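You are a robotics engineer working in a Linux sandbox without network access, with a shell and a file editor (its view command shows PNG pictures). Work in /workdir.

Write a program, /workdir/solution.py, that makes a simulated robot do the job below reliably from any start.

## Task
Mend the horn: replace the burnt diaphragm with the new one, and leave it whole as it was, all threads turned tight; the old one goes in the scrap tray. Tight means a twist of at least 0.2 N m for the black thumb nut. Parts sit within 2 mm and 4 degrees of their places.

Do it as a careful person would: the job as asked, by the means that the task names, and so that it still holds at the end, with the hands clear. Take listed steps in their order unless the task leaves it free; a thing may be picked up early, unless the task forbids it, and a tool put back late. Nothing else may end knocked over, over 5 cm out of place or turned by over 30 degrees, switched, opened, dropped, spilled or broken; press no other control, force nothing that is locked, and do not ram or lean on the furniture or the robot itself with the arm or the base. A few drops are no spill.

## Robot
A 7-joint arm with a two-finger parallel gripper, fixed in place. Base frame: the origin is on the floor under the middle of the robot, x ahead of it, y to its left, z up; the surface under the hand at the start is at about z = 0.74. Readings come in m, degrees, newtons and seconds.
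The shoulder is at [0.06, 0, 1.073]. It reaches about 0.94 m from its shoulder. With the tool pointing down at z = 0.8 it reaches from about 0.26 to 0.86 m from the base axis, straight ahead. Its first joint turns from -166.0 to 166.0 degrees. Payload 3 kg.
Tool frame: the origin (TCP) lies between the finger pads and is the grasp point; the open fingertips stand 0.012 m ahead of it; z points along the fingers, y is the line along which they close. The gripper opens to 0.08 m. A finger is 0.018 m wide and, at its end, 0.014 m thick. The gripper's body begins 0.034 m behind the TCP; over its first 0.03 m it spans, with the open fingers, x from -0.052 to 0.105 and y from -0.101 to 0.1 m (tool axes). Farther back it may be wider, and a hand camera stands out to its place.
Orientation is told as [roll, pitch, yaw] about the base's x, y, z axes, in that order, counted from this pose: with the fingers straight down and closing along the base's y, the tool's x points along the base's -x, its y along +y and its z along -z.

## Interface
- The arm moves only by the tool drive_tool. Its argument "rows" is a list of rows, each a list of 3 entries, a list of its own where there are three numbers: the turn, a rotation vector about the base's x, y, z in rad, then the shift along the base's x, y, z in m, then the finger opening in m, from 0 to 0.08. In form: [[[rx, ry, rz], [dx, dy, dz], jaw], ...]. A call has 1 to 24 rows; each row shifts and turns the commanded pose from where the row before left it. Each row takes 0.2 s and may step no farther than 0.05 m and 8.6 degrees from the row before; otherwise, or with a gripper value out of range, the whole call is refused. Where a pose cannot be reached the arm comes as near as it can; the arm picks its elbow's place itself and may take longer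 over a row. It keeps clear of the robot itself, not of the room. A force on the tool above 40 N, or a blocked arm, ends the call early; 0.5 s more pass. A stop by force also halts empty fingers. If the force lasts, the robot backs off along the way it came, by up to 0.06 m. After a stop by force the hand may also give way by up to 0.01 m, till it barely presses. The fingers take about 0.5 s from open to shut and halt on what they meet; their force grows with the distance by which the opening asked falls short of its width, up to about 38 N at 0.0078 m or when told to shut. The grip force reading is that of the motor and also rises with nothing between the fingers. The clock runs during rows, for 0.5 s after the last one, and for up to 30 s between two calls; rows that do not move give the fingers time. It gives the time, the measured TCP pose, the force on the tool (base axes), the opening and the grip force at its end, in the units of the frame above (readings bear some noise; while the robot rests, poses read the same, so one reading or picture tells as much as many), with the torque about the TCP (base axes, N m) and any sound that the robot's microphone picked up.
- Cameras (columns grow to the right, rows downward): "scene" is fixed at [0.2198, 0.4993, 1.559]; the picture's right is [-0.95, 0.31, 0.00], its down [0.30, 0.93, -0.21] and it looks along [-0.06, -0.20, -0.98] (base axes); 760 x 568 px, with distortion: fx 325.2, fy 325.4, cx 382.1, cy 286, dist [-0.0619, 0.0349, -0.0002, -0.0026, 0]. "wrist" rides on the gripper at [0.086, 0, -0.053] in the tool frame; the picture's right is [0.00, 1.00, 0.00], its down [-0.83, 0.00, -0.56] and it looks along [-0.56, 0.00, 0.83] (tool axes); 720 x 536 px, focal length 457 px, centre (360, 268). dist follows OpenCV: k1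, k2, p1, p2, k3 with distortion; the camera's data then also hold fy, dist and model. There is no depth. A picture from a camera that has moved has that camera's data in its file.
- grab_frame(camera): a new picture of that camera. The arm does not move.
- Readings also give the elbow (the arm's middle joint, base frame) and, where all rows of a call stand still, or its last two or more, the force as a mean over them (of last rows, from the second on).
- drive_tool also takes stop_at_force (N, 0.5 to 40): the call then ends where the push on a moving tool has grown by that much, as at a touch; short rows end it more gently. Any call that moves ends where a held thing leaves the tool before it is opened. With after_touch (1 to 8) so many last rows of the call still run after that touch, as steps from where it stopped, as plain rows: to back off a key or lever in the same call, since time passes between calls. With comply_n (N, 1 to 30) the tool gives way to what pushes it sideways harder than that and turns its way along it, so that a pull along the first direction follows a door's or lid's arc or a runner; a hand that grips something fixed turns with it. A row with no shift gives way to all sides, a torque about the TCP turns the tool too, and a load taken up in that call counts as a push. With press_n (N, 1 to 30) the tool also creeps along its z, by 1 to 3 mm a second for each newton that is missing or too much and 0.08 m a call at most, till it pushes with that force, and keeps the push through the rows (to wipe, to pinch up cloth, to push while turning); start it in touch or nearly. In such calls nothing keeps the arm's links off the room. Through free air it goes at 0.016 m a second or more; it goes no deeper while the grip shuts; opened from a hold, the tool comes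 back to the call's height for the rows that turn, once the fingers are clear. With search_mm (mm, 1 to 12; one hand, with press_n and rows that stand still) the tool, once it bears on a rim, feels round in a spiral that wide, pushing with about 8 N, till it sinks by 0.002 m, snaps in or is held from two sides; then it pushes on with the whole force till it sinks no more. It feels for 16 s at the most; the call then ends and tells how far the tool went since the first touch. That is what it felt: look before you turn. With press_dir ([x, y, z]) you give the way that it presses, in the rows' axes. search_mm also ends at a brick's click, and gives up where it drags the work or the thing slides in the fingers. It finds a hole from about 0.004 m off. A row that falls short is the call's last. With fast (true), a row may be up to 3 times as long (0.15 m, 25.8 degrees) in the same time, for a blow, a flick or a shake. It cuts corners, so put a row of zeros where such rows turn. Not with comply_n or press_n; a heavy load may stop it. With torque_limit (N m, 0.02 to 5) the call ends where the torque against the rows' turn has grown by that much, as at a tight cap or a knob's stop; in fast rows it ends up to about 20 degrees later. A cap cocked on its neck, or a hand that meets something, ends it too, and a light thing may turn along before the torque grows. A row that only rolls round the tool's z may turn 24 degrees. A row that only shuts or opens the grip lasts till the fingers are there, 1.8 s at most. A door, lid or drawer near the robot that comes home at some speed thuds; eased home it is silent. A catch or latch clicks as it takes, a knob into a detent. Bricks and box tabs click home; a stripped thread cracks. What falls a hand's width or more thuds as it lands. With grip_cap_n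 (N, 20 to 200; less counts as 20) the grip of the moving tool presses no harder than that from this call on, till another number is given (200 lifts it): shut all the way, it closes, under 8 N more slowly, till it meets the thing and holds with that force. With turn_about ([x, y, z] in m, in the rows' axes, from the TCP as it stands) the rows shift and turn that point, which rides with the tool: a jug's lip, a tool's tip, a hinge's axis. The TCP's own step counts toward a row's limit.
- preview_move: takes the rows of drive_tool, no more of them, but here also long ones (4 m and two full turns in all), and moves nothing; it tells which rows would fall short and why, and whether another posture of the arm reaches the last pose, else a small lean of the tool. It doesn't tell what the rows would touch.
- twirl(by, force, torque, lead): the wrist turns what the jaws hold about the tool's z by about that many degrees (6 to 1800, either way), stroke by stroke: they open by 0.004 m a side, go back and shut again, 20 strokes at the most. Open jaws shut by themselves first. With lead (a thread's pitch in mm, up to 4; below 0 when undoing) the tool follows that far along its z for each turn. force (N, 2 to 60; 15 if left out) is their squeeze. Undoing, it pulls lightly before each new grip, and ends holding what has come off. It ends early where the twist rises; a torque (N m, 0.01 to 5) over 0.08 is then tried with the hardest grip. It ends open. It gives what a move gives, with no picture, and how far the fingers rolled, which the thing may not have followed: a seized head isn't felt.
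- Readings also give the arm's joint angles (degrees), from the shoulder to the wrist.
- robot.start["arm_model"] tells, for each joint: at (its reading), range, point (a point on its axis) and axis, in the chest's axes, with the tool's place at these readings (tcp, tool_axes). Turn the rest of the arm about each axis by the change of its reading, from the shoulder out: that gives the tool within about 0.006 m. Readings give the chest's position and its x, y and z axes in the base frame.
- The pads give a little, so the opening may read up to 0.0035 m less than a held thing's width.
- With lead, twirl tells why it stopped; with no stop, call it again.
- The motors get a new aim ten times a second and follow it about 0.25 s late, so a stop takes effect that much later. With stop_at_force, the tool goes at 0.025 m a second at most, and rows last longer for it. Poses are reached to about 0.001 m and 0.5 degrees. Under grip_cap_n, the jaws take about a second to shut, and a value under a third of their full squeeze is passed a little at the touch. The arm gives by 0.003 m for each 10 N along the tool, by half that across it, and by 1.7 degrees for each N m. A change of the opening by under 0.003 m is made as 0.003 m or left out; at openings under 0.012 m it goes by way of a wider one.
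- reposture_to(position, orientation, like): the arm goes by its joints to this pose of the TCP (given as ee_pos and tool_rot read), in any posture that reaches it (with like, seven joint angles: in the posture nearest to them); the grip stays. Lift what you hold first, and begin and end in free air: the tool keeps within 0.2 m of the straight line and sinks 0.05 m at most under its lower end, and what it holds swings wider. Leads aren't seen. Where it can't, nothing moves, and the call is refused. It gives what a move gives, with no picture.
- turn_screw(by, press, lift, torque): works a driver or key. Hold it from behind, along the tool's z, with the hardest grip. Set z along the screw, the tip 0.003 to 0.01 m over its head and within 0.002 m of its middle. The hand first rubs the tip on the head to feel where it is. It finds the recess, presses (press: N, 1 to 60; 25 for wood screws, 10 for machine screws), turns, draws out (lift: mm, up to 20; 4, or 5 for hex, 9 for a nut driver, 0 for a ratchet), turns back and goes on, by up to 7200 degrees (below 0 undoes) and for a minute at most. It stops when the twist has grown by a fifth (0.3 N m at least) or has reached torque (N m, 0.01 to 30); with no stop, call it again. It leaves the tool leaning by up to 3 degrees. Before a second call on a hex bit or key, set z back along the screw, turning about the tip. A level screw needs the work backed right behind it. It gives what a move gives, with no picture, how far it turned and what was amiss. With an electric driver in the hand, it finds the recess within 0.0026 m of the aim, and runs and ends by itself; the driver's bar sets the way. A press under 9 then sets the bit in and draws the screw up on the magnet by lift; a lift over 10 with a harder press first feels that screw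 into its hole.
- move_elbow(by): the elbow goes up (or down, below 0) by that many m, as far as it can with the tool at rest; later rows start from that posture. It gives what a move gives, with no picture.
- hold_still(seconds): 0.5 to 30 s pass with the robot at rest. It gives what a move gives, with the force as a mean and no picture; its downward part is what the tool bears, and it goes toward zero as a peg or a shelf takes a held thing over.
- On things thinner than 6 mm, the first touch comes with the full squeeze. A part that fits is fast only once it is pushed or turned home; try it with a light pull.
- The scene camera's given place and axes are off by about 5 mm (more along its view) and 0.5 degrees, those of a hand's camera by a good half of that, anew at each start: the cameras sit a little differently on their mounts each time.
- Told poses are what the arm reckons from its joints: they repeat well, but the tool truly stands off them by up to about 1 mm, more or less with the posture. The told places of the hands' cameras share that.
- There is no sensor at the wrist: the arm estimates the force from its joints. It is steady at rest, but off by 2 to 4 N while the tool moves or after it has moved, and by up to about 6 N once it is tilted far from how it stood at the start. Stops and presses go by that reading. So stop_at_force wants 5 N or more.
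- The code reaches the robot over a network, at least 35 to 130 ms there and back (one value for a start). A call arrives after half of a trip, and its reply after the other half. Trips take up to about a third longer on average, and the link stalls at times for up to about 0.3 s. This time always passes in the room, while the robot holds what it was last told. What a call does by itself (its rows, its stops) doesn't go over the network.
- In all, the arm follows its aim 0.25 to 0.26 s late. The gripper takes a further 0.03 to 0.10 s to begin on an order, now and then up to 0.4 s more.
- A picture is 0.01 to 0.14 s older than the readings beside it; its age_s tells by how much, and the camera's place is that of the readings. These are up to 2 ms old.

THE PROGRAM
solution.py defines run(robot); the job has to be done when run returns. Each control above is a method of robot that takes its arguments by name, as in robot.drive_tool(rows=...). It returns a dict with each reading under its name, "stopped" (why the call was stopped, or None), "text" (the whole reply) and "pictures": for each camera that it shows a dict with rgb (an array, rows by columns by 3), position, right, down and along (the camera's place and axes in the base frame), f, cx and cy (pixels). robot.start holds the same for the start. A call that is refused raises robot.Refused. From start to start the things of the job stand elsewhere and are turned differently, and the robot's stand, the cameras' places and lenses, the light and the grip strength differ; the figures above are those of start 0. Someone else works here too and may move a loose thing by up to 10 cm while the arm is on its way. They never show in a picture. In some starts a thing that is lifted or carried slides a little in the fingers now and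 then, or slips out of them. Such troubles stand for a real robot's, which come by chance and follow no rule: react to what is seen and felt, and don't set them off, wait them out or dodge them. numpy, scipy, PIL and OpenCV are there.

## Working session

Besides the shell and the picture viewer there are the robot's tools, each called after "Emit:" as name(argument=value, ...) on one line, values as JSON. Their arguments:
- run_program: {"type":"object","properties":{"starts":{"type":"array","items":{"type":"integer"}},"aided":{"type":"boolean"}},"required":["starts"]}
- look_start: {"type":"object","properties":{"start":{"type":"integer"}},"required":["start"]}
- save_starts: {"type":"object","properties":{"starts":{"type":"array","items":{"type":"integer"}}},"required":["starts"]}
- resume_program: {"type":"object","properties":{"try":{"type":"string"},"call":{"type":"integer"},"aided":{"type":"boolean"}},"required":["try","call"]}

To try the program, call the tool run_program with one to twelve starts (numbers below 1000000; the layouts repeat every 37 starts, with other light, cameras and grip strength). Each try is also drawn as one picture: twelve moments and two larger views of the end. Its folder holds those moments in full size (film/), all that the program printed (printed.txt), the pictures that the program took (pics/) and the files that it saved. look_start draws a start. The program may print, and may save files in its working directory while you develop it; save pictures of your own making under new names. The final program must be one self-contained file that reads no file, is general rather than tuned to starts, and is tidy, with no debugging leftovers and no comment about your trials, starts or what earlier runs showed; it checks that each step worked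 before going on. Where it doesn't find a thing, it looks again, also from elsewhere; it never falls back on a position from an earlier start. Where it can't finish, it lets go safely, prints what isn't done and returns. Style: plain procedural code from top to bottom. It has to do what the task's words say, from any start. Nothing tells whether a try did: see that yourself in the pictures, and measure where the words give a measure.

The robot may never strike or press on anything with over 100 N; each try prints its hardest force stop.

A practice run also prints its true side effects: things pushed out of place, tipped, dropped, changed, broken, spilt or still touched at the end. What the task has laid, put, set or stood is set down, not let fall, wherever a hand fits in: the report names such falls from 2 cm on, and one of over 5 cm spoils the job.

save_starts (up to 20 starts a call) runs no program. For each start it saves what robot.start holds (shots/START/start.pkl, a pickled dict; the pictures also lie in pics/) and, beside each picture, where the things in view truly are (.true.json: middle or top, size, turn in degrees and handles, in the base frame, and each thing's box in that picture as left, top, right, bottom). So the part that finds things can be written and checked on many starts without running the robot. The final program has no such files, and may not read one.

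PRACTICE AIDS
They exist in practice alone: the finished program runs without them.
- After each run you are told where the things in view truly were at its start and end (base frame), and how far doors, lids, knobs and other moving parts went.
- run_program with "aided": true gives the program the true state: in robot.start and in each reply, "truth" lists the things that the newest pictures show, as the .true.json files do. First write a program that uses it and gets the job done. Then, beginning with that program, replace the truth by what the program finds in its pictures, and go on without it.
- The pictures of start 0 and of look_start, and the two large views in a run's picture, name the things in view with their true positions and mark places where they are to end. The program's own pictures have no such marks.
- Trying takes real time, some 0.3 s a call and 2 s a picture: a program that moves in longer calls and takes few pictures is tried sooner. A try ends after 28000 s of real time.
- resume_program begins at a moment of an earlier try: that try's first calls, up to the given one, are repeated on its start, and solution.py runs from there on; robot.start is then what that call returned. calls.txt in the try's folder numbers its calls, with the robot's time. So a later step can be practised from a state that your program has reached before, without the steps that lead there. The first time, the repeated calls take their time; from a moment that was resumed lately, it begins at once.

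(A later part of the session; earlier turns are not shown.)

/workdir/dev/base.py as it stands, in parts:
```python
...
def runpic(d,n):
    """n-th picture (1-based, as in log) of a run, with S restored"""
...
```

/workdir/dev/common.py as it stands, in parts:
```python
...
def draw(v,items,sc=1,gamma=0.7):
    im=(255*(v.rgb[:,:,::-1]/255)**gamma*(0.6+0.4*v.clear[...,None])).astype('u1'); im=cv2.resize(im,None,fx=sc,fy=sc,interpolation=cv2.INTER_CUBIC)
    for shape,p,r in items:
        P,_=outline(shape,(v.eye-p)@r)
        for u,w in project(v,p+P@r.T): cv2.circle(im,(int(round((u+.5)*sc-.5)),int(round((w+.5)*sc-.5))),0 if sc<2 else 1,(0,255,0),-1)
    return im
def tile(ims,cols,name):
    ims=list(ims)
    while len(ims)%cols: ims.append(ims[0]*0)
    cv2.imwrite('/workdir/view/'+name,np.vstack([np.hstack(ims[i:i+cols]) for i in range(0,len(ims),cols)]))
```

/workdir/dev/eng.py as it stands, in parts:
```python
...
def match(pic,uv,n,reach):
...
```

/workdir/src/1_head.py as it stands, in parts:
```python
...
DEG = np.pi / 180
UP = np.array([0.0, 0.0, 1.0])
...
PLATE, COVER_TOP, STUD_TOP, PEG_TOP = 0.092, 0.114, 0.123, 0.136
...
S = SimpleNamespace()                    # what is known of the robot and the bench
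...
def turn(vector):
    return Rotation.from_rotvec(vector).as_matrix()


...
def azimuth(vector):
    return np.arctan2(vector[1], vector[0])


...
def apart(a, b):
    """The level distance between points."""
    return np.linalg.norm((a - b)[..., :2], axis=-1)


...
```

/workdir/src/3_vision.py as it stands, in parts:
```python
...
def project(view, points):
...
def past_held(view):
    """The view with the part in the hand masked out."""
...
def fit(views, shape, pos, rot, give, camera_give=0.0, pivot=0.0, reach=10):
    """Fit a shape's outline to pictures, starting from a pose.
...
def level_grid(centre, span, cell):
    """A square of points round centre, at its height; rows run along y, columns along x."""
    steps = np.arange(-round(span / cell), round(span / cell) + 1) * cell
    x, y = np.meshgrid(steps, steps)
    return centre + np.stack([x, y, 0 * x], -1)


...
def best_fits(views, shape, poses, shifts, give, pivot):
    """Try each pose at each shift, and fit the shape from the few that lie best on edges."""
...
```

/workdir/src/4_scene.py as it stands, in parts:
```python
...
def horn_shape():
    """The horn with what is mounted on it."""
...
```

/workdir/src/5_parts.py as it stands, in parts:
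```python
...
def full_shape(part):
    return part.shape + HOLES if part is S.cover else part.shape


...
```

```bash
cd /workdir; cat > dev/t15.py <<'E'
import re,glob,numpy as np,collections
H=collections.defaultdict(list); F=collections.defaultdict(list)
for d in sorted(glob.glob('/workdir/runs/017_*')+glob.glob('/workdir/runs/02[347]_*')):
    L=open(d+'/log.txt').read().split('\n'); name=None; step=''
    for i,l in enumerate(L):
        if l.startswith('=='): step=l
        m=re.match(r'  held (.*?) ([\d.]+) (\d+) \[(.*?)\] \[(.*?)\] (.*)',l)
        if m:
            name=m.group(1).split()[-1]; p=np.array(eval(m.group(4))); a=np.array(eval(m.group(5))); s=float(m.group(2))
            if abs(a[0])<6 and a[2]<0: H[name].append((s,*p,*a[:2]))
            if s<0.55: print(d[-12:],i+1,l[:120])
        m=re.match(r'  first touch \[(.*?)\]',l)
        if m:
            z=eval(m.group(1))[2]; F[name].append(z)
            if abs(z)>1.2: print(d[-12:],i+1,name,l,[x[:50] for x in L[i+1:i+4] if x.startswith('searched')])
np.set_printoptions(precision=2,suppress=True,linewidth=200)
for k,v in H.items(): print(k,len(v)); print(np.percentile(np.array(v),[0,3,50,97,100],axis=0))
for k,v in F.items(): print(k,len(v),np.percentile(v,[0,3,10,50,90,97,100]))
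E
python3 dev/t15.py
cat > dev/t16.py <<'E'
exec(open('/workdir/dev/base.py').read())
import re
def studs_only(shape): return [c if c[0] or c[1] else c[:5]+("",) for c in shape]
for d in sys.argv[1:]:
    L=open(f'/workdir/runs/{d}/log.txt').read().split('\n'); n=0; out=[]
    for l in L:
        m=re.match(r' +PIC (\d+)',l)
        if m: n=int(m.group(1))
        if l.startswith('  horn '):
            v=past_held(runpic(d,n)); sh=horn_shape()
            f=fit([v],sh,S.horn_pos,S.horn_rot,[0.002, 0.002, 0.001, 0.2 * DEG, 0.2 * DEG, 2 * DEG],pivot=COVER_TOP)
            g=fit([v],studs_only(sh),f.pos,f.rot,[0,0,0,0,0,0.3*DEG],reach=2)
            w=fit([v],studs_only(sh),f.pos,f.rot@turn(8*DEG*UP),[0,0,0,0,0,0.3*DEG],reach=2)
            out.append('%d%s %.2f|%.2f/%.2f(%d)'%(n,S.held.name[:1] if S.held else '',f.score,g.score,w.score,g.count))
    print(d,'  '.join(out))
E
python3 dev/t16.py 027_start176 027_start153 027_start156 023_start8 023_start15 023_start13 023_start4 024_start102
```

```text
/017_start13 269   held thumb nut 0.2407 62 [-0.1331, 1.3121, 16.0151] [-0.6884, -0.0086, -57.2916] 0.0007042
/017_start13 324   held thumb nut 0.2932 62 [-0.571, -1.4885, 15.3729] [-0.5053, 0.0743, -57.2935] 0.0006678
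/017_start13 664   held thumb nut 0.4837 61 [-0.1377, -0.056, 15.375] [-0.5088, -0.3206, -57.2926] -0.0004087
/017_start13 668 nut   first touch [0.3759, 0.1124, 2.325] ['searched [0.8759, -1.5876, -6.375]']
/017_start29 432 cover   first touch [0.552, 0.1953, 30.1538] ['searched [0.052, 0.2953, 0.0538]']
/017_start35 577 nut   first touch [-0.1831, 0.3237, 2.5411] ['searched [0.3169, -0.6763, 0.0411]']
/023_start15 670 nut   first touch [0.827, 0.1069, 1.8404] ['searched [0.227, -0.3931, 0.2404]']
s/023_start4 447 cover   first touch [0.1545, 0.4431, 20.5486] ['searched [-0.8455, 0.5431, 0.4486]']
s/023_start8 690 nut   first touch [-0.1005, -0.0428, 2.6927] ['searched [0.6995, -0.9428, 0.3927]']
024_start103 504 nut   first touch [0.0546, -0.2513, 2.028] ['searched [0.4546, 0.1487, 0.628]']
027_start153 593 nut   first touch [0.7642, -0.2309, 2.0297] ['searched [-0.3358, -0.1309, 0.5297]']
027_start156 799 nut   first touch [0.3965, -0.2948, 2.1126] ['searched [0.9965, -0.7948, 0.5126]']
027_start170 124   held thumb nut 0.5081 72 [-0.3819, -0.3985, 14.6362] [-1.6653, 0.8175, -57.2657] -0.01189
027_start176 606 cover   first touch [0.415, 0.3969, 20.3854] ['searched [-0.285, -0.1031, 0.0854]']
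027_start176 638   held thumb nut 0.2028 71 [0.4352, 0.2338, 15.7] [0.1408, 0.1143, -57.2955] 7.836e-05
027_start176 642 nut   first touch [0.1724, 0.0471, 3.1356] ['searched [-0.0276, 0.0471, 3.0356]']
027_start176 650   held thumb nut 0.2273 71 [0.0743, -0.3594, 15.1234] [-0.0323, -0.1742, -57.2955] 8.517e-05
027_start176 658 nut   first touch [0.2934, -0.3093, 3.5356] ['searched [-9.3066, 0.0907, 3.3356]']
027_start176 669   held thumb nut 0.2502 70 [-0.1034, 0.3428, 15.231] [-0.2027, -0.1873, -57.2951] 0.0002268
027_start176 752 nut   first touch [-0.1595, 0.2155, -3.1072] []
nut 129
[[ 0.2  -2.09 -1.49 13.78 -1.67 -0.87]
 [ 0.29 -1.09 -0.26 14.32 -1.18 -0.39]
 [ 0.64 -0.04 -0.02 15.1  -0.41  0.04]
 [ 0.71  0.68  0.53 16.12  0.14  0.45]
 [ 0.75  1.39  1.31 17.11  0.48  0.95]]
cover 43
[[ 0.74 -0.55 -0.36 36.02 -0.36 -0.46]
 [ 0.75 -0.42 -0.21 36.17 -0.34 -0.21]
 [ 0.84  0.11  0.05 36.99 -0.02 -0.03]
 [ 0.89  0.53  0.46 37.42  0.39  0.24]
 [ 0.89  0.72  0.6  37.55  0.41  0.39]]
diaphragm 20
[[ 0.77 -0.96 -0.24 13.17  0.01 -0.43]
 [ 0.77 -0.86 -0.19 13.28  0.11 -0.4 ]
 [ 0.81 -0.16 -0.01 13.8   0.52  0.02]
 [ 0.86  0.39  0.41 14.28  0.88  0.42]
 [ 0.87  0.62  0.65 14.44  0.95  0.59]]
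diaphragm 20 [-0.37 -0.36 -0.34 -0.09  0.14  0.28  0.32]
cover 20 [-0.31 -0.14  0.02  0.21 20.4  24.68 30.15]
nut 57 [-3.11 -0.47 -0.24  0.22  2.06  2.83  3.54]
027_start176 12 0.77|0.75/0.13(299)  15 0.75|0.77/0.14(216)  18 0.76|0.71/0.09(148)  21 0.79|0.46/0.09(96)  24 0.83|0.76/0.18(186)  49n 0.86|0.82/0.26(117)  52c 0.93|0.00/0.00(0)  55t 0.77|0.49/0.19(96)  56t 0.75|0.31/0.22(96)  64t 0.39|0.16/0.22(96)  66t 0.65|0.03/0.03(96)  67 0.11|0.13/0.07(163)  69 0.58|0.07/0.05(164)  70 0.58|0.06/0.05(163)  71 0.58|0.08/0.04(163)  72 0.57|0.08/0.04(163)
027_start153 12 0.78|0.71/0.09(235)  15 0.77|0.73/0.12(231)  18 0.66|0.64/0.19(149)  21 0.76|0.60/0.14(96)  24 0.82|0.63/0.17(186)  44n 0.85|0.77/0.29(124)  47c 0.85|0.83/0.00(23)  50t 0.79|0.24/0.16(64)  51 0.69|0.38/0.12(164)  54t 0.66|0.48/0.15(111)  55 0.72|0.58/0.09(232)  58t 0.61|0.64/0.17(232)  59 0.75|0.69/0.24(136)
027_start156 12 0.78|0.75/0.11(219)  15 0.72|0.73/0.12(213)  18 0.76|0.70/0.08(161)  21 0.72|0.37/0.15(96)  24 0.78|0.75/0.12(186)  49n 0.84|0.76/0.20(116)  52c 0.90|0.81/0.31(24)  55t 0.75|0.46/0.11(96)  56 0.72|0.56/0.07(151)  59t 0.71|0.63/0.08(154)  60 0.76|0.65/0.14(219)  63t 0.81|0.48/0.12(62)  64 0.76|0.68/0.15(225)
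023_start8 12 0.76|0.75/0.08(222)  15 0.71|0.70/0.11(210)  18 0.76|0.69/0.07(164)  21 0.73|0.40/0.15(96)  24 0.82|0.71/0.18(186)  33n 0.84|0.73/0.20(119)  36c 0.88|0.88/0.29(29)  44t 0.72|0.26/0.10(96)  45 0.69|0.50/0.10(164)  48t 0.71|0.61/0.07(163)  49 0.72|0.66/0.15(215)  52t 0.84|0.52/0.09(65)  53 0.73|0.68/0.14(227)
023_start15 12 0.81|0.76/0.14(283)  15 0.73|0.75/0.12(232)  18 0.76|0.69/0.14(139)  21 0.82|0.57/0.16(96)  24 0.88|0.78/0.21(186)  34n 0.83|0.72/0.18(109)  37c 0.93|0.00/0.00(0)  40t 0.80|0.52/0.19(96)  41 0.69|0.51/0.10(163)  44t 0.70|0.64/0.13(142)  45 0.79|0.69/0.13(148)  48t 0.84|0.73/0.22(133)  49 0.77|0.67/0.17(201)
023_start13 12 0.77|0.73/0.10(292)  15 0.74|0.74/0.13(199)  18 0.72|0.70/0.10(132)  21 0.77|0.53/0.12(96)  24 0.87|0.76/0.21(186)  33n 0.84|0.74/0.22(125)  36c 0.85|0.72/0.49(40)  39t 0.88|0.48/0.21(32)  40 0.76|0.60/0.15(164)  43t 0.78|0.58/0.18(163)  44 0.73|0.64/0.11(231)  47t 0.77|0.67/0.08(214)  48 0.81|0.73/0.19(294)
023_start4 12 0.70|0.73/0.13(284)  15 0.74|0.75/0.13(232)  18 0.75|0.74/0.08(147)  21 0.74|0.56/0.20(96)  24 0.87|0.76/0.18(186)  30n 0.83|0.75/0.17(129)  33c 0.88|0.97/0.43(27)  36t 0.73|0.31/0.15(96)  37 0.60|0.36/0.14(164)  40t 0.67|0.40/0.15(145)  41 0.64|0.47/0.13(155)  44t 0.74|0.64/0.19(132)  45 0.68|0.49/0.20(227)
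024_start102 12 0.79|0.76/0.14(299)  27 0.78|0.80/0.14(210)  35 0.79|0.73/0.11(148)  38 0.85|0.61/0.12(96)  41 0.85|0.76/0.21(186)  63n 0.86|0.83/0.26(125)  71c 0.94|0.00/0.00(0)  74t 0.80|0.43/0.22(96)  75 0.64|0.38/0.10(163)  78t 0.54|0.37/0.08(151)  79 0.75|0.59/0.14(131)  82t 0.75|0.55/0.11(132)  83 0.75|0.75/0.15(232)
```

```bash
cd /workdir; cat > dev/t17.py <<'E'
exec(open('/workdir/dev/base.py').read())
ims=[]
for d,n in [('027_start176',55),('027_start153',50),('023_start8',44),('023_start4',37)]:
    v=past_held(runpic(d,n)); sh=horn_shape()
    f=fit([v],sh,S.horn_pos,S.horn_rot,[0.002, 0.002, 0.001, 0.2 * DEG, 0.2 * DEG, 2 * DEG],pivot=COVER_TOP)
    ims.append(draw(v,[(sh,f.pos,f.rot)] if n!=55 else []))
tile(ims,2,'studs.png')
E
python3 dev/t17.py
```

```text
(no output)
```

View /workdir/view/studs.png

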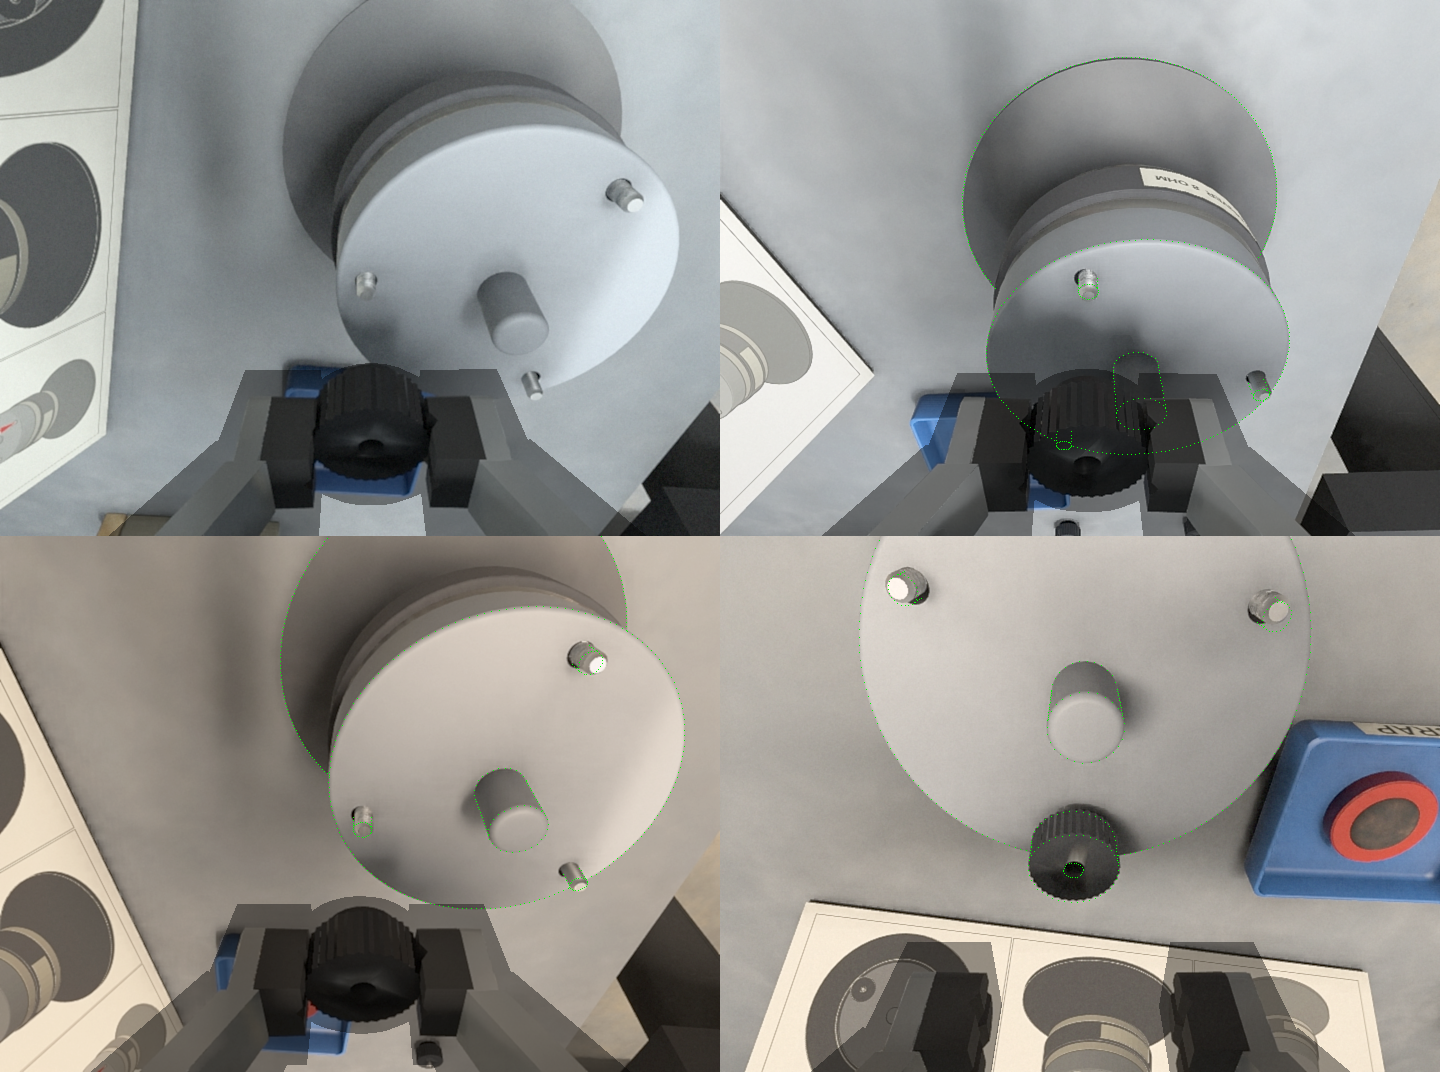

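```bash
cd /workdir; cat > dev/t18.py <<'E'
exec(open('/workdir/dev/base.py').read())
import re
V=[]
for d in '027_start153 027_start156 023_start8 023_start15 023_start13 023_start4 024_start102 024_start103'.split():
    L=open(f'/workdir/runs/{d}/log.txt').read().split('\n'); n=0
    for i,l in enumerate(L):
        m=re.match(r' +PIC (\d+)',l)
        if m: n=int(m.group(1))
        if l.startswith('  horn ') and L[i-1].startswith('  held thumb'):
            v=past_held(runpic(d,n)); sh=horn_shape()
            f=fit([v],sh,S.horn_pos,S.horn_rot,[0.002, 0.002, 0.001, 0.2 * DEG, 0.2 * DEG, 2 * DEG],pivot=COVER_TOP)
            seat=min((f.pos+f.rot@n_.seat for n_ in S.nuts),key=lambda p:apart(p,S.pos)); seat[2]=S.bench+COVER_TOP
            ft=[x for x in L[i:i+14] if 'first touch' in x or x.startswith('searched')]
            V.append((v,seat,d,n,ft))
pickle.dump(V,open('/tmp/V.pkl','wb'))
ims=[]
for v,seat,*_ in V[:24]:
    u,w=project(v,(seat+0.005*UP)[None])[0].astype(int)
    ims.append(cv2.resize(v.rgb[w-25:w+25,u-25:u+25,::-1],None,fx=4,fy=4,interpolation=cv2.INTER_CUBIC))
tile(ims,6,'stud2.png')
for r in (0.0019,0.0021,0.0023,0.0025,0.003):
    for rs,h in ((0.003,0.008),(0.0028,0.008)):
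        sh=[(0,0,rs,0,h,"s"),(0,0,r,0.009,0.009,"t")]
        F=[fit([v],sh,seat,np.eye(3),[0.001,0.001,0,0,0,0],reach=4) for v,seat,*_ in V]
        print(r,rs,np.percentile([f.score for f in F],[0,10,50,100]))
E
python3 dev/t18.py
```

```text
0.0019 0.003 [0.2701 0.3681 0.4963 0.6666]
0.0019 0.0028 [0.2682 0.3563 0.4801 0.633 ]
0.0021 0.003 [0.2438 0.3699 0.4745 0.672 ]
0.0021 0.0028 [0.3324 0.3731 0.4782 0.6331]
0.0023 0.003 [0.2465 0.3077 0.4564 0.7031]
0.0023 0.0028 [0.2198 0.3362 0.449  0.5344]
0.0025 0.003 [0.2759 0.3112 0.4815 0.6635]
0.0025 0.0028 [0.2486 0.2892 0.4674 0.6346]
0.003 0.003 [0.2931 0.3031 0.475  0.6621]
0.003 0.0028 [0.1991 0.2963 0.4666 0.6575]
```

View /workdir/view/stud2.png

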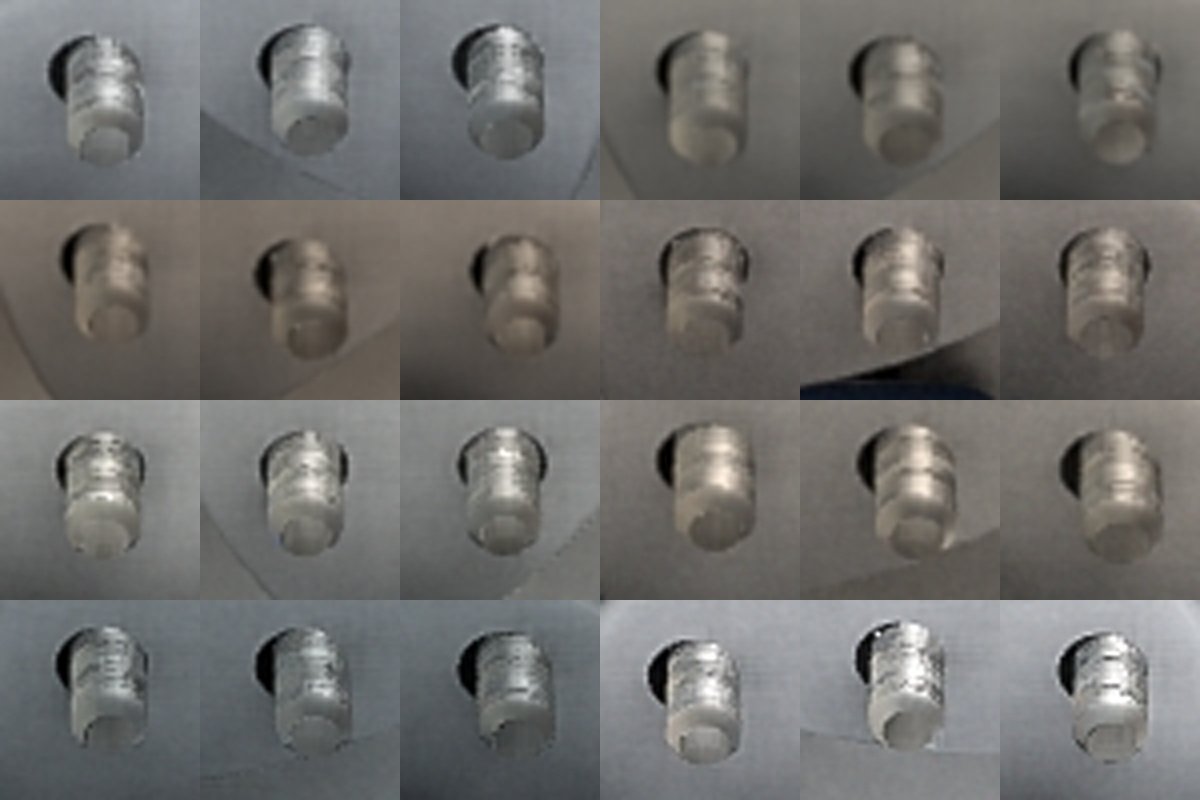

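```bash
cd /workdir; cat > dev/t19.py <<'E'
exec(open('/workdir/dev/base.py').read())
import re
def shape2(kind):
    out=[]
    for c in horn_shape():
        if c[2]==0.003 and kind:
            out+=[(c[0],c[1],0.003,c[3],0.122,'ts'),(c[0],c[1],0.002,STUD_TOP,STUD_TOP,'t')]
            if S.cover.mounted and kind>1: out+=[(c[0],c[1],0.0037,COVER_TOP,COVER_TOP,'t')]
        else: out.append(c)
    return [c if c[0] or c[1] else c[:5]+("",) for c in out]
for d in sys.argv[1:]:
    L=open(f'/workdir/runs/{d}/log.txt').read().split('\n'); n=0; out=[]
    for l in L:
        m=re.match(r' +PIC (\d+)',l)
        if m: n=int(m.group(1))
        if l.startswith('  horn '):
            v=past_held(runpic(d,n)); sh=horn_shape()
            if S.held is S.cover or any(p.mounted for p in S.nuts) and n<30: continue
            f=fit([v],sh,S.horn_pos,S.horn_rot,[0.002, 0.002, 0.001, 0.2 * DEG, 0.2 * DEG, 2 * DEG],pivot=COVER_TOP)
            o='%d%s'%(n,S.held.name[:1] if S.held else '')
            for kind in (0,2):
                t=time.time()
                F=best_fits([v],shape2(kind),[(f.pos,f.rot@turn(a*DEG*UP)) for a in np.arange(-60,60,1.5)],np.zeros((1,3)),[0.0005,0.0005,0,0,0,1*DEG],0)
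                F.sort(key=lambda g:-g.score); a=[azimuth((f.rot.T@g.rot)[:,0])/DEG for g in F]
                o+=' %.1f(%.2f)'%(a[0],F[0].score)
            out.append(o)
    print(d,' | '.join(out),'%.2fs'%(time.time()-t))
E
python3 dev/t19.py 027_start176 027_start153 027_start156 023_start8 023_start15 023_start13 023_start4 024_start102
cat > dev/t20.py <<'E'
exec(open('/workdir/dev/base.py').read())
import re
def wide(view):
    part=S.held; pos, rot = S.pos + S.axes @ S.held_pos, S.axes @ S.held_rot
    give = [0.0015, 0.0015, 0.0015, 1.5 * DEG, 1.5 * DEG, 2 * DEG * (part is S.cover)]
    found = fit([view], full_shape(part), pos, rot, give, pivot=part.waist)
    shifts=level_grid(np.zeros(3),0.012,0.001).reshape(-1,3)[:,[0,2,1]]@S.axes.T
    turns=[turn(a*DEG*S.axes[:,1])@rot for a in range(-24,25,4)]
    F=best_fits([view],full_shape(part),[(pos+part.waist*(rot-r)[:,2],r) for r in turns],shifts,give,part.waist)
    g=max(F,key=lambda f:f.score)
    D=lambda f:'%.2f(%d) %s %s'%(f.score,f.count,np.round(S.axes.T@(f.pos-S.pos)*1e3,1),np.round((S.axes.T@f.rot[:,2])[:2]/DEG))
    return D(found)+'  ->  '+D(g)
for d in sys.argv[1:]:
    L=open(f'/workdir/runs/{d}/log.txt').read().split('\n'); n=0
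    for l in L:
        m=re.match(r' +PIC (\d+)',l)
        if m: n=int(m.group(1))
        if l.startswith('  held '):
            v=runpic(d,n); t=time.time(); print(d[-3:],n,S.held.name[:5],wide(v),'%.1fs'%(time.time()-t))
E
python3 dev/t20.py 027_start176 017_start13 027_start170
```

```text
027_start176 21 -0.3(0.50) -0.2(0.57) | 24 -0.1(0.76) -0.1(0.77) | 49n -0.0(0.82) 0.0(0.83) | 55t 0.2(0.51) 0.1(0.58) | 56t -0.6(0.53) -0.8(0.55) | 64t 5.9(0.30) 1.7(0.35) | 66t -25.8(0.59) -25.9(0.67) | 67 -4.5(0.13) -4.6(0.10) | 69 -21.8(0.28) -21.9(0.43) | 70 -23.5(0.27) -23.7(0.43) | 71 -24.8(0.24) -25.0(0.42) | 72 -25.3(0.25) -25.6(0.40) 0.16s
027_start153 21 -0.0(0.61) 0.1(0.65) | 24 0.1(0.64) 0.2(0.63) | 44n -0.2(0.78) 0.1(0.71) | 50t 0.6(0.44) 1.1(0.57) | 51 -0.4(0.68) -0.3(0.64) | 54t 0.0(0.58) 0.0(0.61) | 55 -0.1(0.74) -0.2(0.76) | 58t -0.2(0.71) -0.2(0.68) | 59 0.1(0.70) 0.1(0.70) 0.16s
027_start156 21 -0.1(0.47) -0.1(0.59) | 24 -0.2(0.77) -0.2(0.81) | 49n -0.0(0.76) -0.0(0.79) | 55t -0.1(0.62) -0.3(0.67) | 56 -0.7(0.69) -0.7(0.70) | 59t 0.0(0.62) -0.7(0.64) | 60 -0.1(0.67) 0.0(0.65) | 63t -0.9(0.62) -1.0(0.63) | 64 -0.0(0.76) -0.0(0.76) 0.20s
023_start8 21 0.7(0.47) 0.7(0.56) | 24 0.3(0.77) 0.3(0.74) | 33n 0.0(0.73) 0.0(0.76) | 44t -0.7(0.57) -0.8(0.60) | 45 -0.6(0.72) -0.5(0.71) | 48t 0.1(0.63) -0.7(0.60) | 49 -0.2(0.69) -0.1(0.67) | 52t -1.0(0.61) -0.9(0.57) | 53 -0.1(0.72) -0.1(0.72) 0.17s
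023_start15 21 0.2(0.58) 0.0(0.64) | 24 0.0(0.77) -0.1(0.79) | 34n -0.1(0.74) -0.1(0.76) | 40t 0.0(0.52) -0.1(0.63) | 41 -0.3(0.66) -0.5(0.68) | 44t -0.5(0.68) -0.5(0.65) | 45 -0.0(0.72) 0.0(0.69) | 48t -0.3(0.75) -0.2(0.70) | 49 0.1(0.72) 0.1(0.72) 0.17s
023_start13 21 -0.0(0.57) -0.1(0.65) | 24 -0.1(0.77) -0.2(0.80) | 33n -0.0(0.74) -0.0(0.75) | 39t -0.0(0.50) 0.6(0.50) | 40 0.1(0.63) -0.0(0.65) | 43t 0.2(0.67) 0.1(0.69) | 44 -0.1(0.69) -0.2(0.74) | 47t -0.1(0.71) -0.1(0.68) | 48 -0.1(0.74) -0.1(0.74) 0.17s
023_start4 21 0.0(0.59) -0.0(0.63) | 24 -0.1(0.77) -0.1(0.76) | 30n -0.1(0.76) -0.1(0.77) | 36t -1.0(0.65) -1.0(0.61) | 37 0.5(0.69) 0.6(0.67) | 40t 0.6(0.59) 0.1(0.57) | 41 -0.9(0.68) -1.0(0.61) | 44t -0.5(0.62) -0.5(0.61) | 45 0.1(0.72) 0.1(0.72) 0.18s
024_start102 35 -0.0(0.73) -0.0(0.72) | 38 -0.1(0.61) -0.1(0.67) | 41 -0.2(0.78) -0.2(0.81) | 63n -0.0(0.84) -0.0(0.85) | 74t -0.4(0.56) -0.3(0.63) | 75 0.4(0.76) 0.3(0.64) | 78t 0.0(0.67) -0.0(0.61) | 79 -0.9(0.70) -0.9(0.67) | 82t -0.9(0.67) -0.4(0.58) | 83 -0.0(0.75) -0.0(0.75) 0.18s
176 13 thumb 0.68(71) [-0.1  0.1 14.4] [0. 0.]  ->  0.36(67) [ 8.4 -0.2  6.5] [ 0. -0.] 0.1s
176 16 thumb 0.65(71) [ 0.1 -0.1 15.2] [-1. -0.]  ->  0.62(71) [ 1.3 -0.2 14.4] [-1.  0.] 0.1s
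176 19 thumb 0.63(72) [-0.1 -0.  15.9] [-0.  0.]  ->  0.38(69) [ 6.6 -0.1  9.6] [-0. -0.] 0.1s
176 22 cover 0.83(305) [ 0.2 -0.  37.4] [ 0. -0.]  ->  0.24(281) [-5.7  0.7 49. ] [16. -0.] 0.1s
176 26 burnt 0.92(180) [ 4.1  0.  16.6] [10.  0.]  ->  0.92(180) [ 4.1  0.  16.6] [10.  0.] 0.1s
176 46 new d 0.80(151) [ 3.9  0.3 18.3] [-33.   0.]  ->  0.72(120) [ 8.5 -0.3 14.9] [-35.   0.] 0.1s
176 49 new d 0.81(165) [-0.5 -0.  13.5] [1. 0.]  ->  0.80(165) [-0.2 -0.  13.2] [0. 0.] 0.1s
176 52 cover 0.81(306) [ 0.1 -0.1 36.9] [0. 0.]  ->  0.82(306) [ 0.1 -0.1 36.9] [0. 0.] 0.1s
176 55 thumb 0.20(71) [ 0.4  0.2 15.7] [0. 0.]  ->  0.35(74) [ 9.1 -0.1 11.7] [-12.   0.] 0.1s
176 56 thumb 0.23(71) [ 0.1 -0.4 15.1] [-0. -0.]  ->  0.37(68) [10.  -0.3  9.9] [-8. -0.] 0.1s
176 57 thumb 0.25(70) [-0.1  0.3 15.2] [-0. -0.]  ->  0.44(72) [-1.4  0.1 22.2] [ 4. -0.] 0.1s
176 64 thumb 0.63(73) [ 0.2 -0.1 14.4] [-0. -0.]  ->  0.62(74) [ 1.1 -0.1 14. ] [-1. -0.] 0.1s
176 66 thumb 0.66(73) [ 0.1 -0.1 14.5] [-0.  0.]  ->  0.66(73) [ 0.1 -0.1 14.5] [-0.  0.] 0.1s
t13 12 thumb 0.64(72) [-0.1  0.2 15.4] [-0. -1.]  ->  0.57(73) [ 0.1  0.1 15.4] [-2. -1.] 0.1s
t13 22 thumb 0.27(71) [ 0.4 -0.6 15.9] [-1. -0.]  ->  0.34(66) [ 5.  -0.3 11.7] [5. 0.] 0.1s
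t13 29 thumb 0.24(71) [ 0.  -0.6 15.3] [-0.  0.]  ->  0.30(66) [ 5.1 -0.4 10.8] [5. 0.] 0.1s
t13 32 thumb 0.70(72) [-0.1 -0.  15.3] [-0. -0.]  ->  0.43(71) [ 2.9 -0.2 12.5] [ 1. -0.] 0.1s
t13 35 cover 0.84(289) [-0.4  0.2 37.1] [-0. -0.]  ->  0.84(289) [-0.4  0.2 37.1] [-0. -0.] 0.1s
t13 39 burnt 0.93(180) [ 3.3  0.1 16. ] [10. -0.]  ->  0.86(179) [ 3.7  0.2 15.7] [10. -1.] 0.1s
t13 43 new d 0.83(160) [-3.5  0.  16.1] [-9.  0.]  ->  0.37(76) [-13.   -0.1  13.9] [-32.   0.] 0.1s
t13 46 new d 0.83(165) [-0.6  0.1 14.4] [ 1. -0.]  ->  0.83(165) [-0.4  0.1 14.3] [ 1. -0.] 0.1s
t13 49 cover 0.89(293) [ 0.1  0.1 37.1] [ 0. -0.]  ->  0.19(220) [-5.6  0.1 43. ] [24. -0.] 0.1s
t13 52 thumb 0.58(73) [ 0.1 -0.1 15.2] [-1.  0.]  ->  0.29(79) [-7.1  0.4 22.1] [-5. -0.] 0.1s
t13 56 thumb 0.41(72) [-0.1 -0.  15.4] [-1. -0.]  ->  0.37(70) [ 4.3  0.1 14.6] [ 1. -0.] 0.1s
170 13 thumb 0.51(72) [-0.4 -0.4 14.6] [-2.  1.]  ->  0.62(72) [ 0.2 -0.4 14.3] [-3.  1.] 0.1s
170 16 thumb 0.75(74) [-0.4 -0.  15.5] [-0.  0.]  ->  0.56(71) [ 2.6 -0.2 12.6] [ 1. -0.] 0.1s
170 19 thumb 0.65(71) [-0.8 -0.1 15.1] [-0. -0.]  ->  0.38(68) [ 2.1 -0.3 11.2] [ 8. -0.] 0.1s
170 22 cover 0.79(304) [ 0.1 -0.4 37.4] [-0.  0.]  ->  0.74(303) [ 0.2 -0.3 37.3] [-0. -0.] 0.1s
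170 26 burnt 0.84(179) [ 3.9 -0.3 16.1] [9. 1.]  ->  0.32(184) [-2.4 -0.1 20.8] [15.  0.] 0.1s
```

```bash
cd /workdir; wc -l src/*.py; cat src/1_head.py src/2_motion.py
```

```text
  158 src/1_head.py
  131 src/2_motion.py
  253 src/3_vision.py
  273 src/4_scene.py
  561 src/5_parts.py
   83 src/6_main.py
   42 src/dbg.py
   23 src/survey_test.py
 1524 total
"""Mend the horn driver.

Undo the three thumb nuts, lift the cover, put the burnt diaphragm in the scrap tray, seat the new
one, put the cover back and turn the nuts tight. Parts are found by fitting their outlines to
pictures. Lengths are in m, angles in rad.
"""
from itertools import chain
from types import SimpleNamespace

import cv2
import numpy as np
from scipy import ndimage
from scipy.spatial.transform import Rotation

# ---------------------------------------------------------------- the robot and the parts

DEG = np.pi / 180
UP = np.array([0.0, 0.0, 1.0])
DOWN = np.diag([-1.0, 1.0, -1.0])       # tool axes with the fingers straight down
SHOULDER = np.array([0.06, 0.0, 1.073])
UPPER_ARM, FOREARM = 0.3265, 0.3925
CAMERA = np.array([0.086, 0.0, -0.054])  # wrist camera and its line of sight, tool frame
SIGHT = np.array([-0.5633, 0.0, 0.8263])
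HAND_CORNERS = np.array([(-0.052, 0, -0.046), (0.105, 0, -0.056)])  # they bound how far it can pitch
WRIST_RADIUS = 0.052
FINGERTIP = 0.012
NO_LEAN = np.zeros(3)
SIDES = np.arange(-80, 181, 10) * DEG     # the hand's yaws, counted from the arm's bearing
PITCHES = np.arange(-44, 61, 2) * DEG
TRAVEL = 0.185                           # the TCP's height over the bench that clears the horn

# A shape is a list of upright cylinders (x, y, radius, bottom, top, edges that show), measured
# from the middle of the part's underside. Edges: b bottom rim, t top rim, s sides.
STUDS = [(0.046 * np.cos(a), 0.046 * np.sin(a)) for a in np.array([0, 120, 240]) * DEG]
PLATE, COVER_TOP, STUD_TOP, PEG_TOP = 0.092, 0.114, 0.123, 0.136
BODY = [(0, 0, 0.088, 0, 0.0047, "t"), (0, 0, 0.057, 0.05, 0.086, "")]
PLATE_RIM = [(0, 0, 0.0555, 0.086, PLATE, "t")]
BOSS = [(0, 0, 0.0184, PLATE, 0.0981, "bts")]
NUT = [(0, 0, 0.01277, 0.0052, 0.016, "bts"), (0, 0, 0.0028, 0.016, 0.016, "t")]
COLLAR = [(0, 0, 0.009, 0, 0.0052, "bs"), (0, 0, 0.004, 0, 0, "b")]
RING = [(0, 0, 0.029, 0, 0.0113, "bts"), (0, 0, 0.019, 0.012, 0.012, "t")]
DOME = [(0, 0, 0.006, 0.012, 0.018, ""), (0, 0, 0.019, 0, 0, "b")]
COVER = [(0, 0, 0.0558, 0, 0.0214, "bts"), (0, 0, 0.0084, 0.022, 0.0429, "bts")]
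HOLES = [(x, y, 0.0037, 0.022, 0.022, "t") for x, y in STUDS]
TRAY_SIZE, TRAY_RIM, TRAY_FLOOR = (0.13, 0.11), 0.025, 0.004
THREAD_PITCH = 0.001

S = SimpleNamespace()                    # what is known of the robot and the bench


class Part(SimpleNamespace):
    """A loose part; two parts are never the same, however alike."""
    __eq__ = object.__eq__


class Trouble(Exception):
    """A step did not work; it may be tried again."""


def new_part(name, shape, width, waist, grip, opening, seat):
    """A loose part. It is this wide at its waist, where the fingers hold it; grip is the TCP's
    height over its underside then, and seat its place on the horn."""
    return Part(name=name, shape=shape, radius=shape[0][2], width=width, waist=waist, grip=grip, opening=opening,
                seat=np.array(seat), pos=None, rot=np.eye(3), spot=None, mounted=True, lost=False)


# ---------------------------------------------------------------- geometry

def turn(vector):
    return Rotation.from_rotvec(vector).as_matrix()


def swing(a, b):
    """The shortest rotation vector that takes the unit vector a to b."""
    axis = np.cross(a, b)
    size = np.linalg.norm(axis)
    return axis * np.arctan2(size, a @ b) / size if size > 1e-9 else np.zeros(3)


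def wrap(angle, period=2 * np.pi):
    return (angle + period / 2) % period - period / 2


def heading(angle):
    return np.array([np.cos(angle), np.sin(angle), 0.0])


def azimuth(vector):
    return np.arctan2(vector[1], vector[0])


def bearing(point):
    return azimuth(point - SHOULDER)


def apart(a, b):
    """The level distance between points."""
    return np.linalg.norm((a - b)[..., :2], axis=-1)


def at_height(point, z):
    return np.array([point[0], point[1], z])


def tool_axes(yaw, lean):
    """The tool, turned about the upright by yaw and then leant by a level rotation vector."""
    return turn(lean) @ turn(yaw * UP) @ DOWN


def pitched(yaw, pitch):
    """The lean about the line along which the fingers close."""
    return pitch * heading(yaw + 90 * DEG)


def finger_depth(pitch):
    """How far the fingers' lowest corner lies under the TCP."""
    return FINGERTIP * np.cos(pitch) + 0.009 * abs(np.sin(pitch))


def arm_at(pos, axes):
    """The arm for this pose of the tool, with its elbow up: how much farther it could stretch, how far
    its wrist bends down, the roll of its last joint, and points inside its wrist and forearm."""
    back = middle = pos - 0.207 * axes[:, 2]
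    for _ in range(3):
        line = middle - SHOULDER
        length, left = np.linalg.norm(line), heading(azimuth(line) + 90 * DEG)
        dip = np.arccos(min((FOREARM ** 2 + length ** 2 - UPPER_ARM ** 2) / (2 * FOREARM * length), 1)) + 12 * DEG
        forearm = (np.cos(dip) * line + np.sin(dip) * np.cross(left, line)) / length
        across = np.cross(forearm, axes[:, 2])
        axle = across / np.copysign(np.linalg.norm(across), across @ left)
        middle = back + 0.088 * np.cross(axle, axes[:, 2])
    return SimpleNamespace(
        spare=UPPER_ARM + FOREARM - np.linalg.norm(middle - SHOULDER), bend=np.arcsin(across @ left),
        roll=np.arctan2(axle @ axes[:, 0], axle @ axes[:, 1]),
        points=middle + np.array([(0, 0), (0.04, 0), (0.075, 0), (0.075, -0.05), (0.07, -0.1)]) @ [axle, forearm])


def extent(part, rot):
    """The heights of a turned part's lowest and highest points over the middle of its underside."""
    rise, spread = rot[2, 2], np.hypot(*rot[:2, 2])
    heights = [z * rise + r * spread for _, _, radius, *ends, _ in part.shape for z in ends for r in (-radius, radius)]
    return min(heights), max(heights)


def resting(part, point, rot):
    """Where a turned part is when it lies at this point of a level surface."""
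    return at_height(point - part.waist * rot[:, 2], point[2] - extent(part, rot)[0])


def foot_of(part):
    """The point under a part's waist, as low as the part's lowest point."""
    return at_height(part.pos + part.waist * part.rot[:, 2], part.pos[2] + extent(part, part.rot)[0])


def upright(part):
    return not part.lost and part.rot[2, 2] > np.cos(1 * DEG)


# ---------------------------------------------------------------- moving

def take_reading(reading):
    S.reading = reading
    S.pos, S.width = np.array(reading["ee_pos"]), reading["gripper_width"]
    S.axes = Rotation.from_euler("xyz", reading["tool_rot"], degrees=True).as_matrix() @ DOWN
    S.lean = swing(-UP, S.axes[:, 2])
    rough_yaw = bearing(S.pos) - reading["joint angles"][6] * DEG
    S.yaw = rough_yaw + wrap(azimuth(-turn(-S.lean) @ S.axes[:, 0]) - rough_yaw)
    if S.held is not None and S.width < 0.4 * S.held.width:
        part, S.held = S.held, None
        part.pos, part.rot, part.lost = at_height(S.pos, S.bench), S.axes @ S.held_rot, True
        raise Trouble(f"the {part.name} slipped out of the fingers")
    return reading


def row(rotation=(0, 0, 0), shift=(0, 0, 0), jaw=None):
    return [[float(v) for v in rotation], [float(v) for v in shift], float(S.jaw if jaw is None else jaw)]


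def drive(rows, **options):
    """Run rows; returns why they were stopped, or None."""
    for first in range(0, len(rows), 24):
        batch = rows[first:first + 24]
        reading = S.robot.drive_tool(rows=batch, **options)
        note("   drive", len(batch), options, reading)
        S.jaw = batch[-1][2]
        take_reading(reading)
        if reading["stopped"]:
            return reading["stopped"]
    return None


def path_to(pos, yaw, lean, step):
    """Rows from the present pose to another; they swing round the robot, not across it."""
    start, end = S.pos - SHOULDER, pos - SHOULDER
    sweep = wrap(azimuth(end) - azimuth(start))
    radii = np.hypot(*start[:2]), np.hypot(*end[:2])
    length = np.linalg.norm([sweep * max(radii), radii[1] - radii[0], end[2] - start[2]])
    angle = np.hypot(yaw - S.yaw, np.linalg.norm(lean - S.lean))
    count = int(max(length / step, angle / (7.5 * DEG))) + 1
    poses = [(np.interp(t, (0, 1), radii) * heading(azimuth(start) + t * sweep)
              + t * (end[2] - start[2]) * UP,
              tool_axes(S.yaw + t * (yaw - S.yaw), S.lean + t * (lean - S.lean)))
             for t in np.linspace(0, 1, count + 1)]
    return [row(Rotation.from_matrix(b[1] @ a[1].T).as_rotvec(), b[0] - a[0]) for a, b in zip(poses, poses[1:])]


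def move(pos, yaw=None, lean=None, jaw=None):
    """A move through free air."""
    yaw, lean = S.yaw if yaw is None else yaw, S.lean if lean is None else lean
    S.jaw = S.jaw if jaw is None else jaw
    step = 0.04 if S.held is None else 0.03
    for _ in range(int(abs(yaw - S.yaw) / (100 * DEG))):
        rows = path_to(pos, yaw, lean, step)
        drive(rows[:int(len(rows) * 80 * DEG / max(abs(yaw - S.yaw), 80 * DEG))] + [row()])
        raise_elbow()
    stopped = drive(path_to(pos, yaw, lean, step) + [row()])
    if np.linalg.norm(S.pos - pos) > 0.006:
        raise Trouble(f"the arm fell short: {stopped}")


def line_up(pos, yaw, lean):
    """A move that is corrected until the measured pose agrees."""
    move(pos, yaw, lean)
    for _ in range(4):
        if apart(S.pos, pos) < 0.0004 and np.hypot(yaw - S.yaw, np.linalg.norm(lean - S.lean)) < 0.5 * DEG:
            break
        move(S.pos + 0.6 * (pos - S.pos), S.yaw + 0.6 * (yaw - S.yaw), S.lean + 0.6 * (lean - S.lean))


def feel_to(pos, force=6):
    """A slow straight move that ends at a touch; tells whether it did."""
    count = int(np.linalg.norm(pos - S.pos) / 0.004) + 1
    return bool(drive([row(shift=(pos - S.pos) / count)] * count, stop_at_force=force))


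def lower_to(pos):
    """Go down where nothing should be in the way."""
    if feel_to(pos, 9) and S.pos[2] > pos[2] + 0.002:
        raise Trouble("the hand met something on its way down")


def set_jaw(opening):
    drive([row(jaw=opening)] * 2)


def raise_elbow():
    """Turning the wrist lets the elbow drift sideways; bring it back up."""
    if abs(S.reading["joint angles"][2]) > 25:
        take_reading(S.robot.move_elbow(by=0.3))
        note("   elbow", S.reading)


def lean_to_reach(pos):
    """The least outward lean with which the tool reaches pos."""
    for angle in np.arange(0, 40, 0.25) * DEG:
        lean = pitched(bearing(pos), -angle)
        if arm_at(pos, tool_axes(0, lean)).spare > 0.008:
            break
    return lean


def travel(pos, yaw, lean=NO_LEAN, jaw=None):
    """Go to a pose by way of a height that clears the horn."""
    if apart(S.pos, pos) > 0.02 or abs(yaw - S.yaw) > 20 * DEG:
        level = S.bench + TRAVEL
        if S.pos[2] < level - 0.005:
            move(at_height(S.pos, level))
        if pos[2] < level - 0.005:
            move(at_height(pos, level), yaw, lean, jaw)
    if pos[2] < S.bench + 0.12 < S.pos[2]:
        move(at_height(pos, S.bench + 0.13), yaw, lean, jaw)
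        raise_elbow()
        lower_to(pos)
    else:
        move(pos, yaw, lean, jaw)


def look_at(point, distance, yaw, pitch=0.0):
    """A wrist picture with point in its middle, or as near to that as the arm reaches."""
    lean = pitched(yaw, pitch)
    axes = tool_axes(yaw, lean)
    pos = point - axes @ (CAMERA + distance * SIGHT)
    while arm_at(pos, axes).spare < 0.015 and apart(pos, SHOULDER) > 0.33:
        pos = pos - 0.005 * heading(bearing(pos))
    pos = pos + max(0.33 - apart(pos, SHOULDER), 0) * heading(bearing(pos))
    travel(pos, yaw, lean)
    return wrist_view()
```

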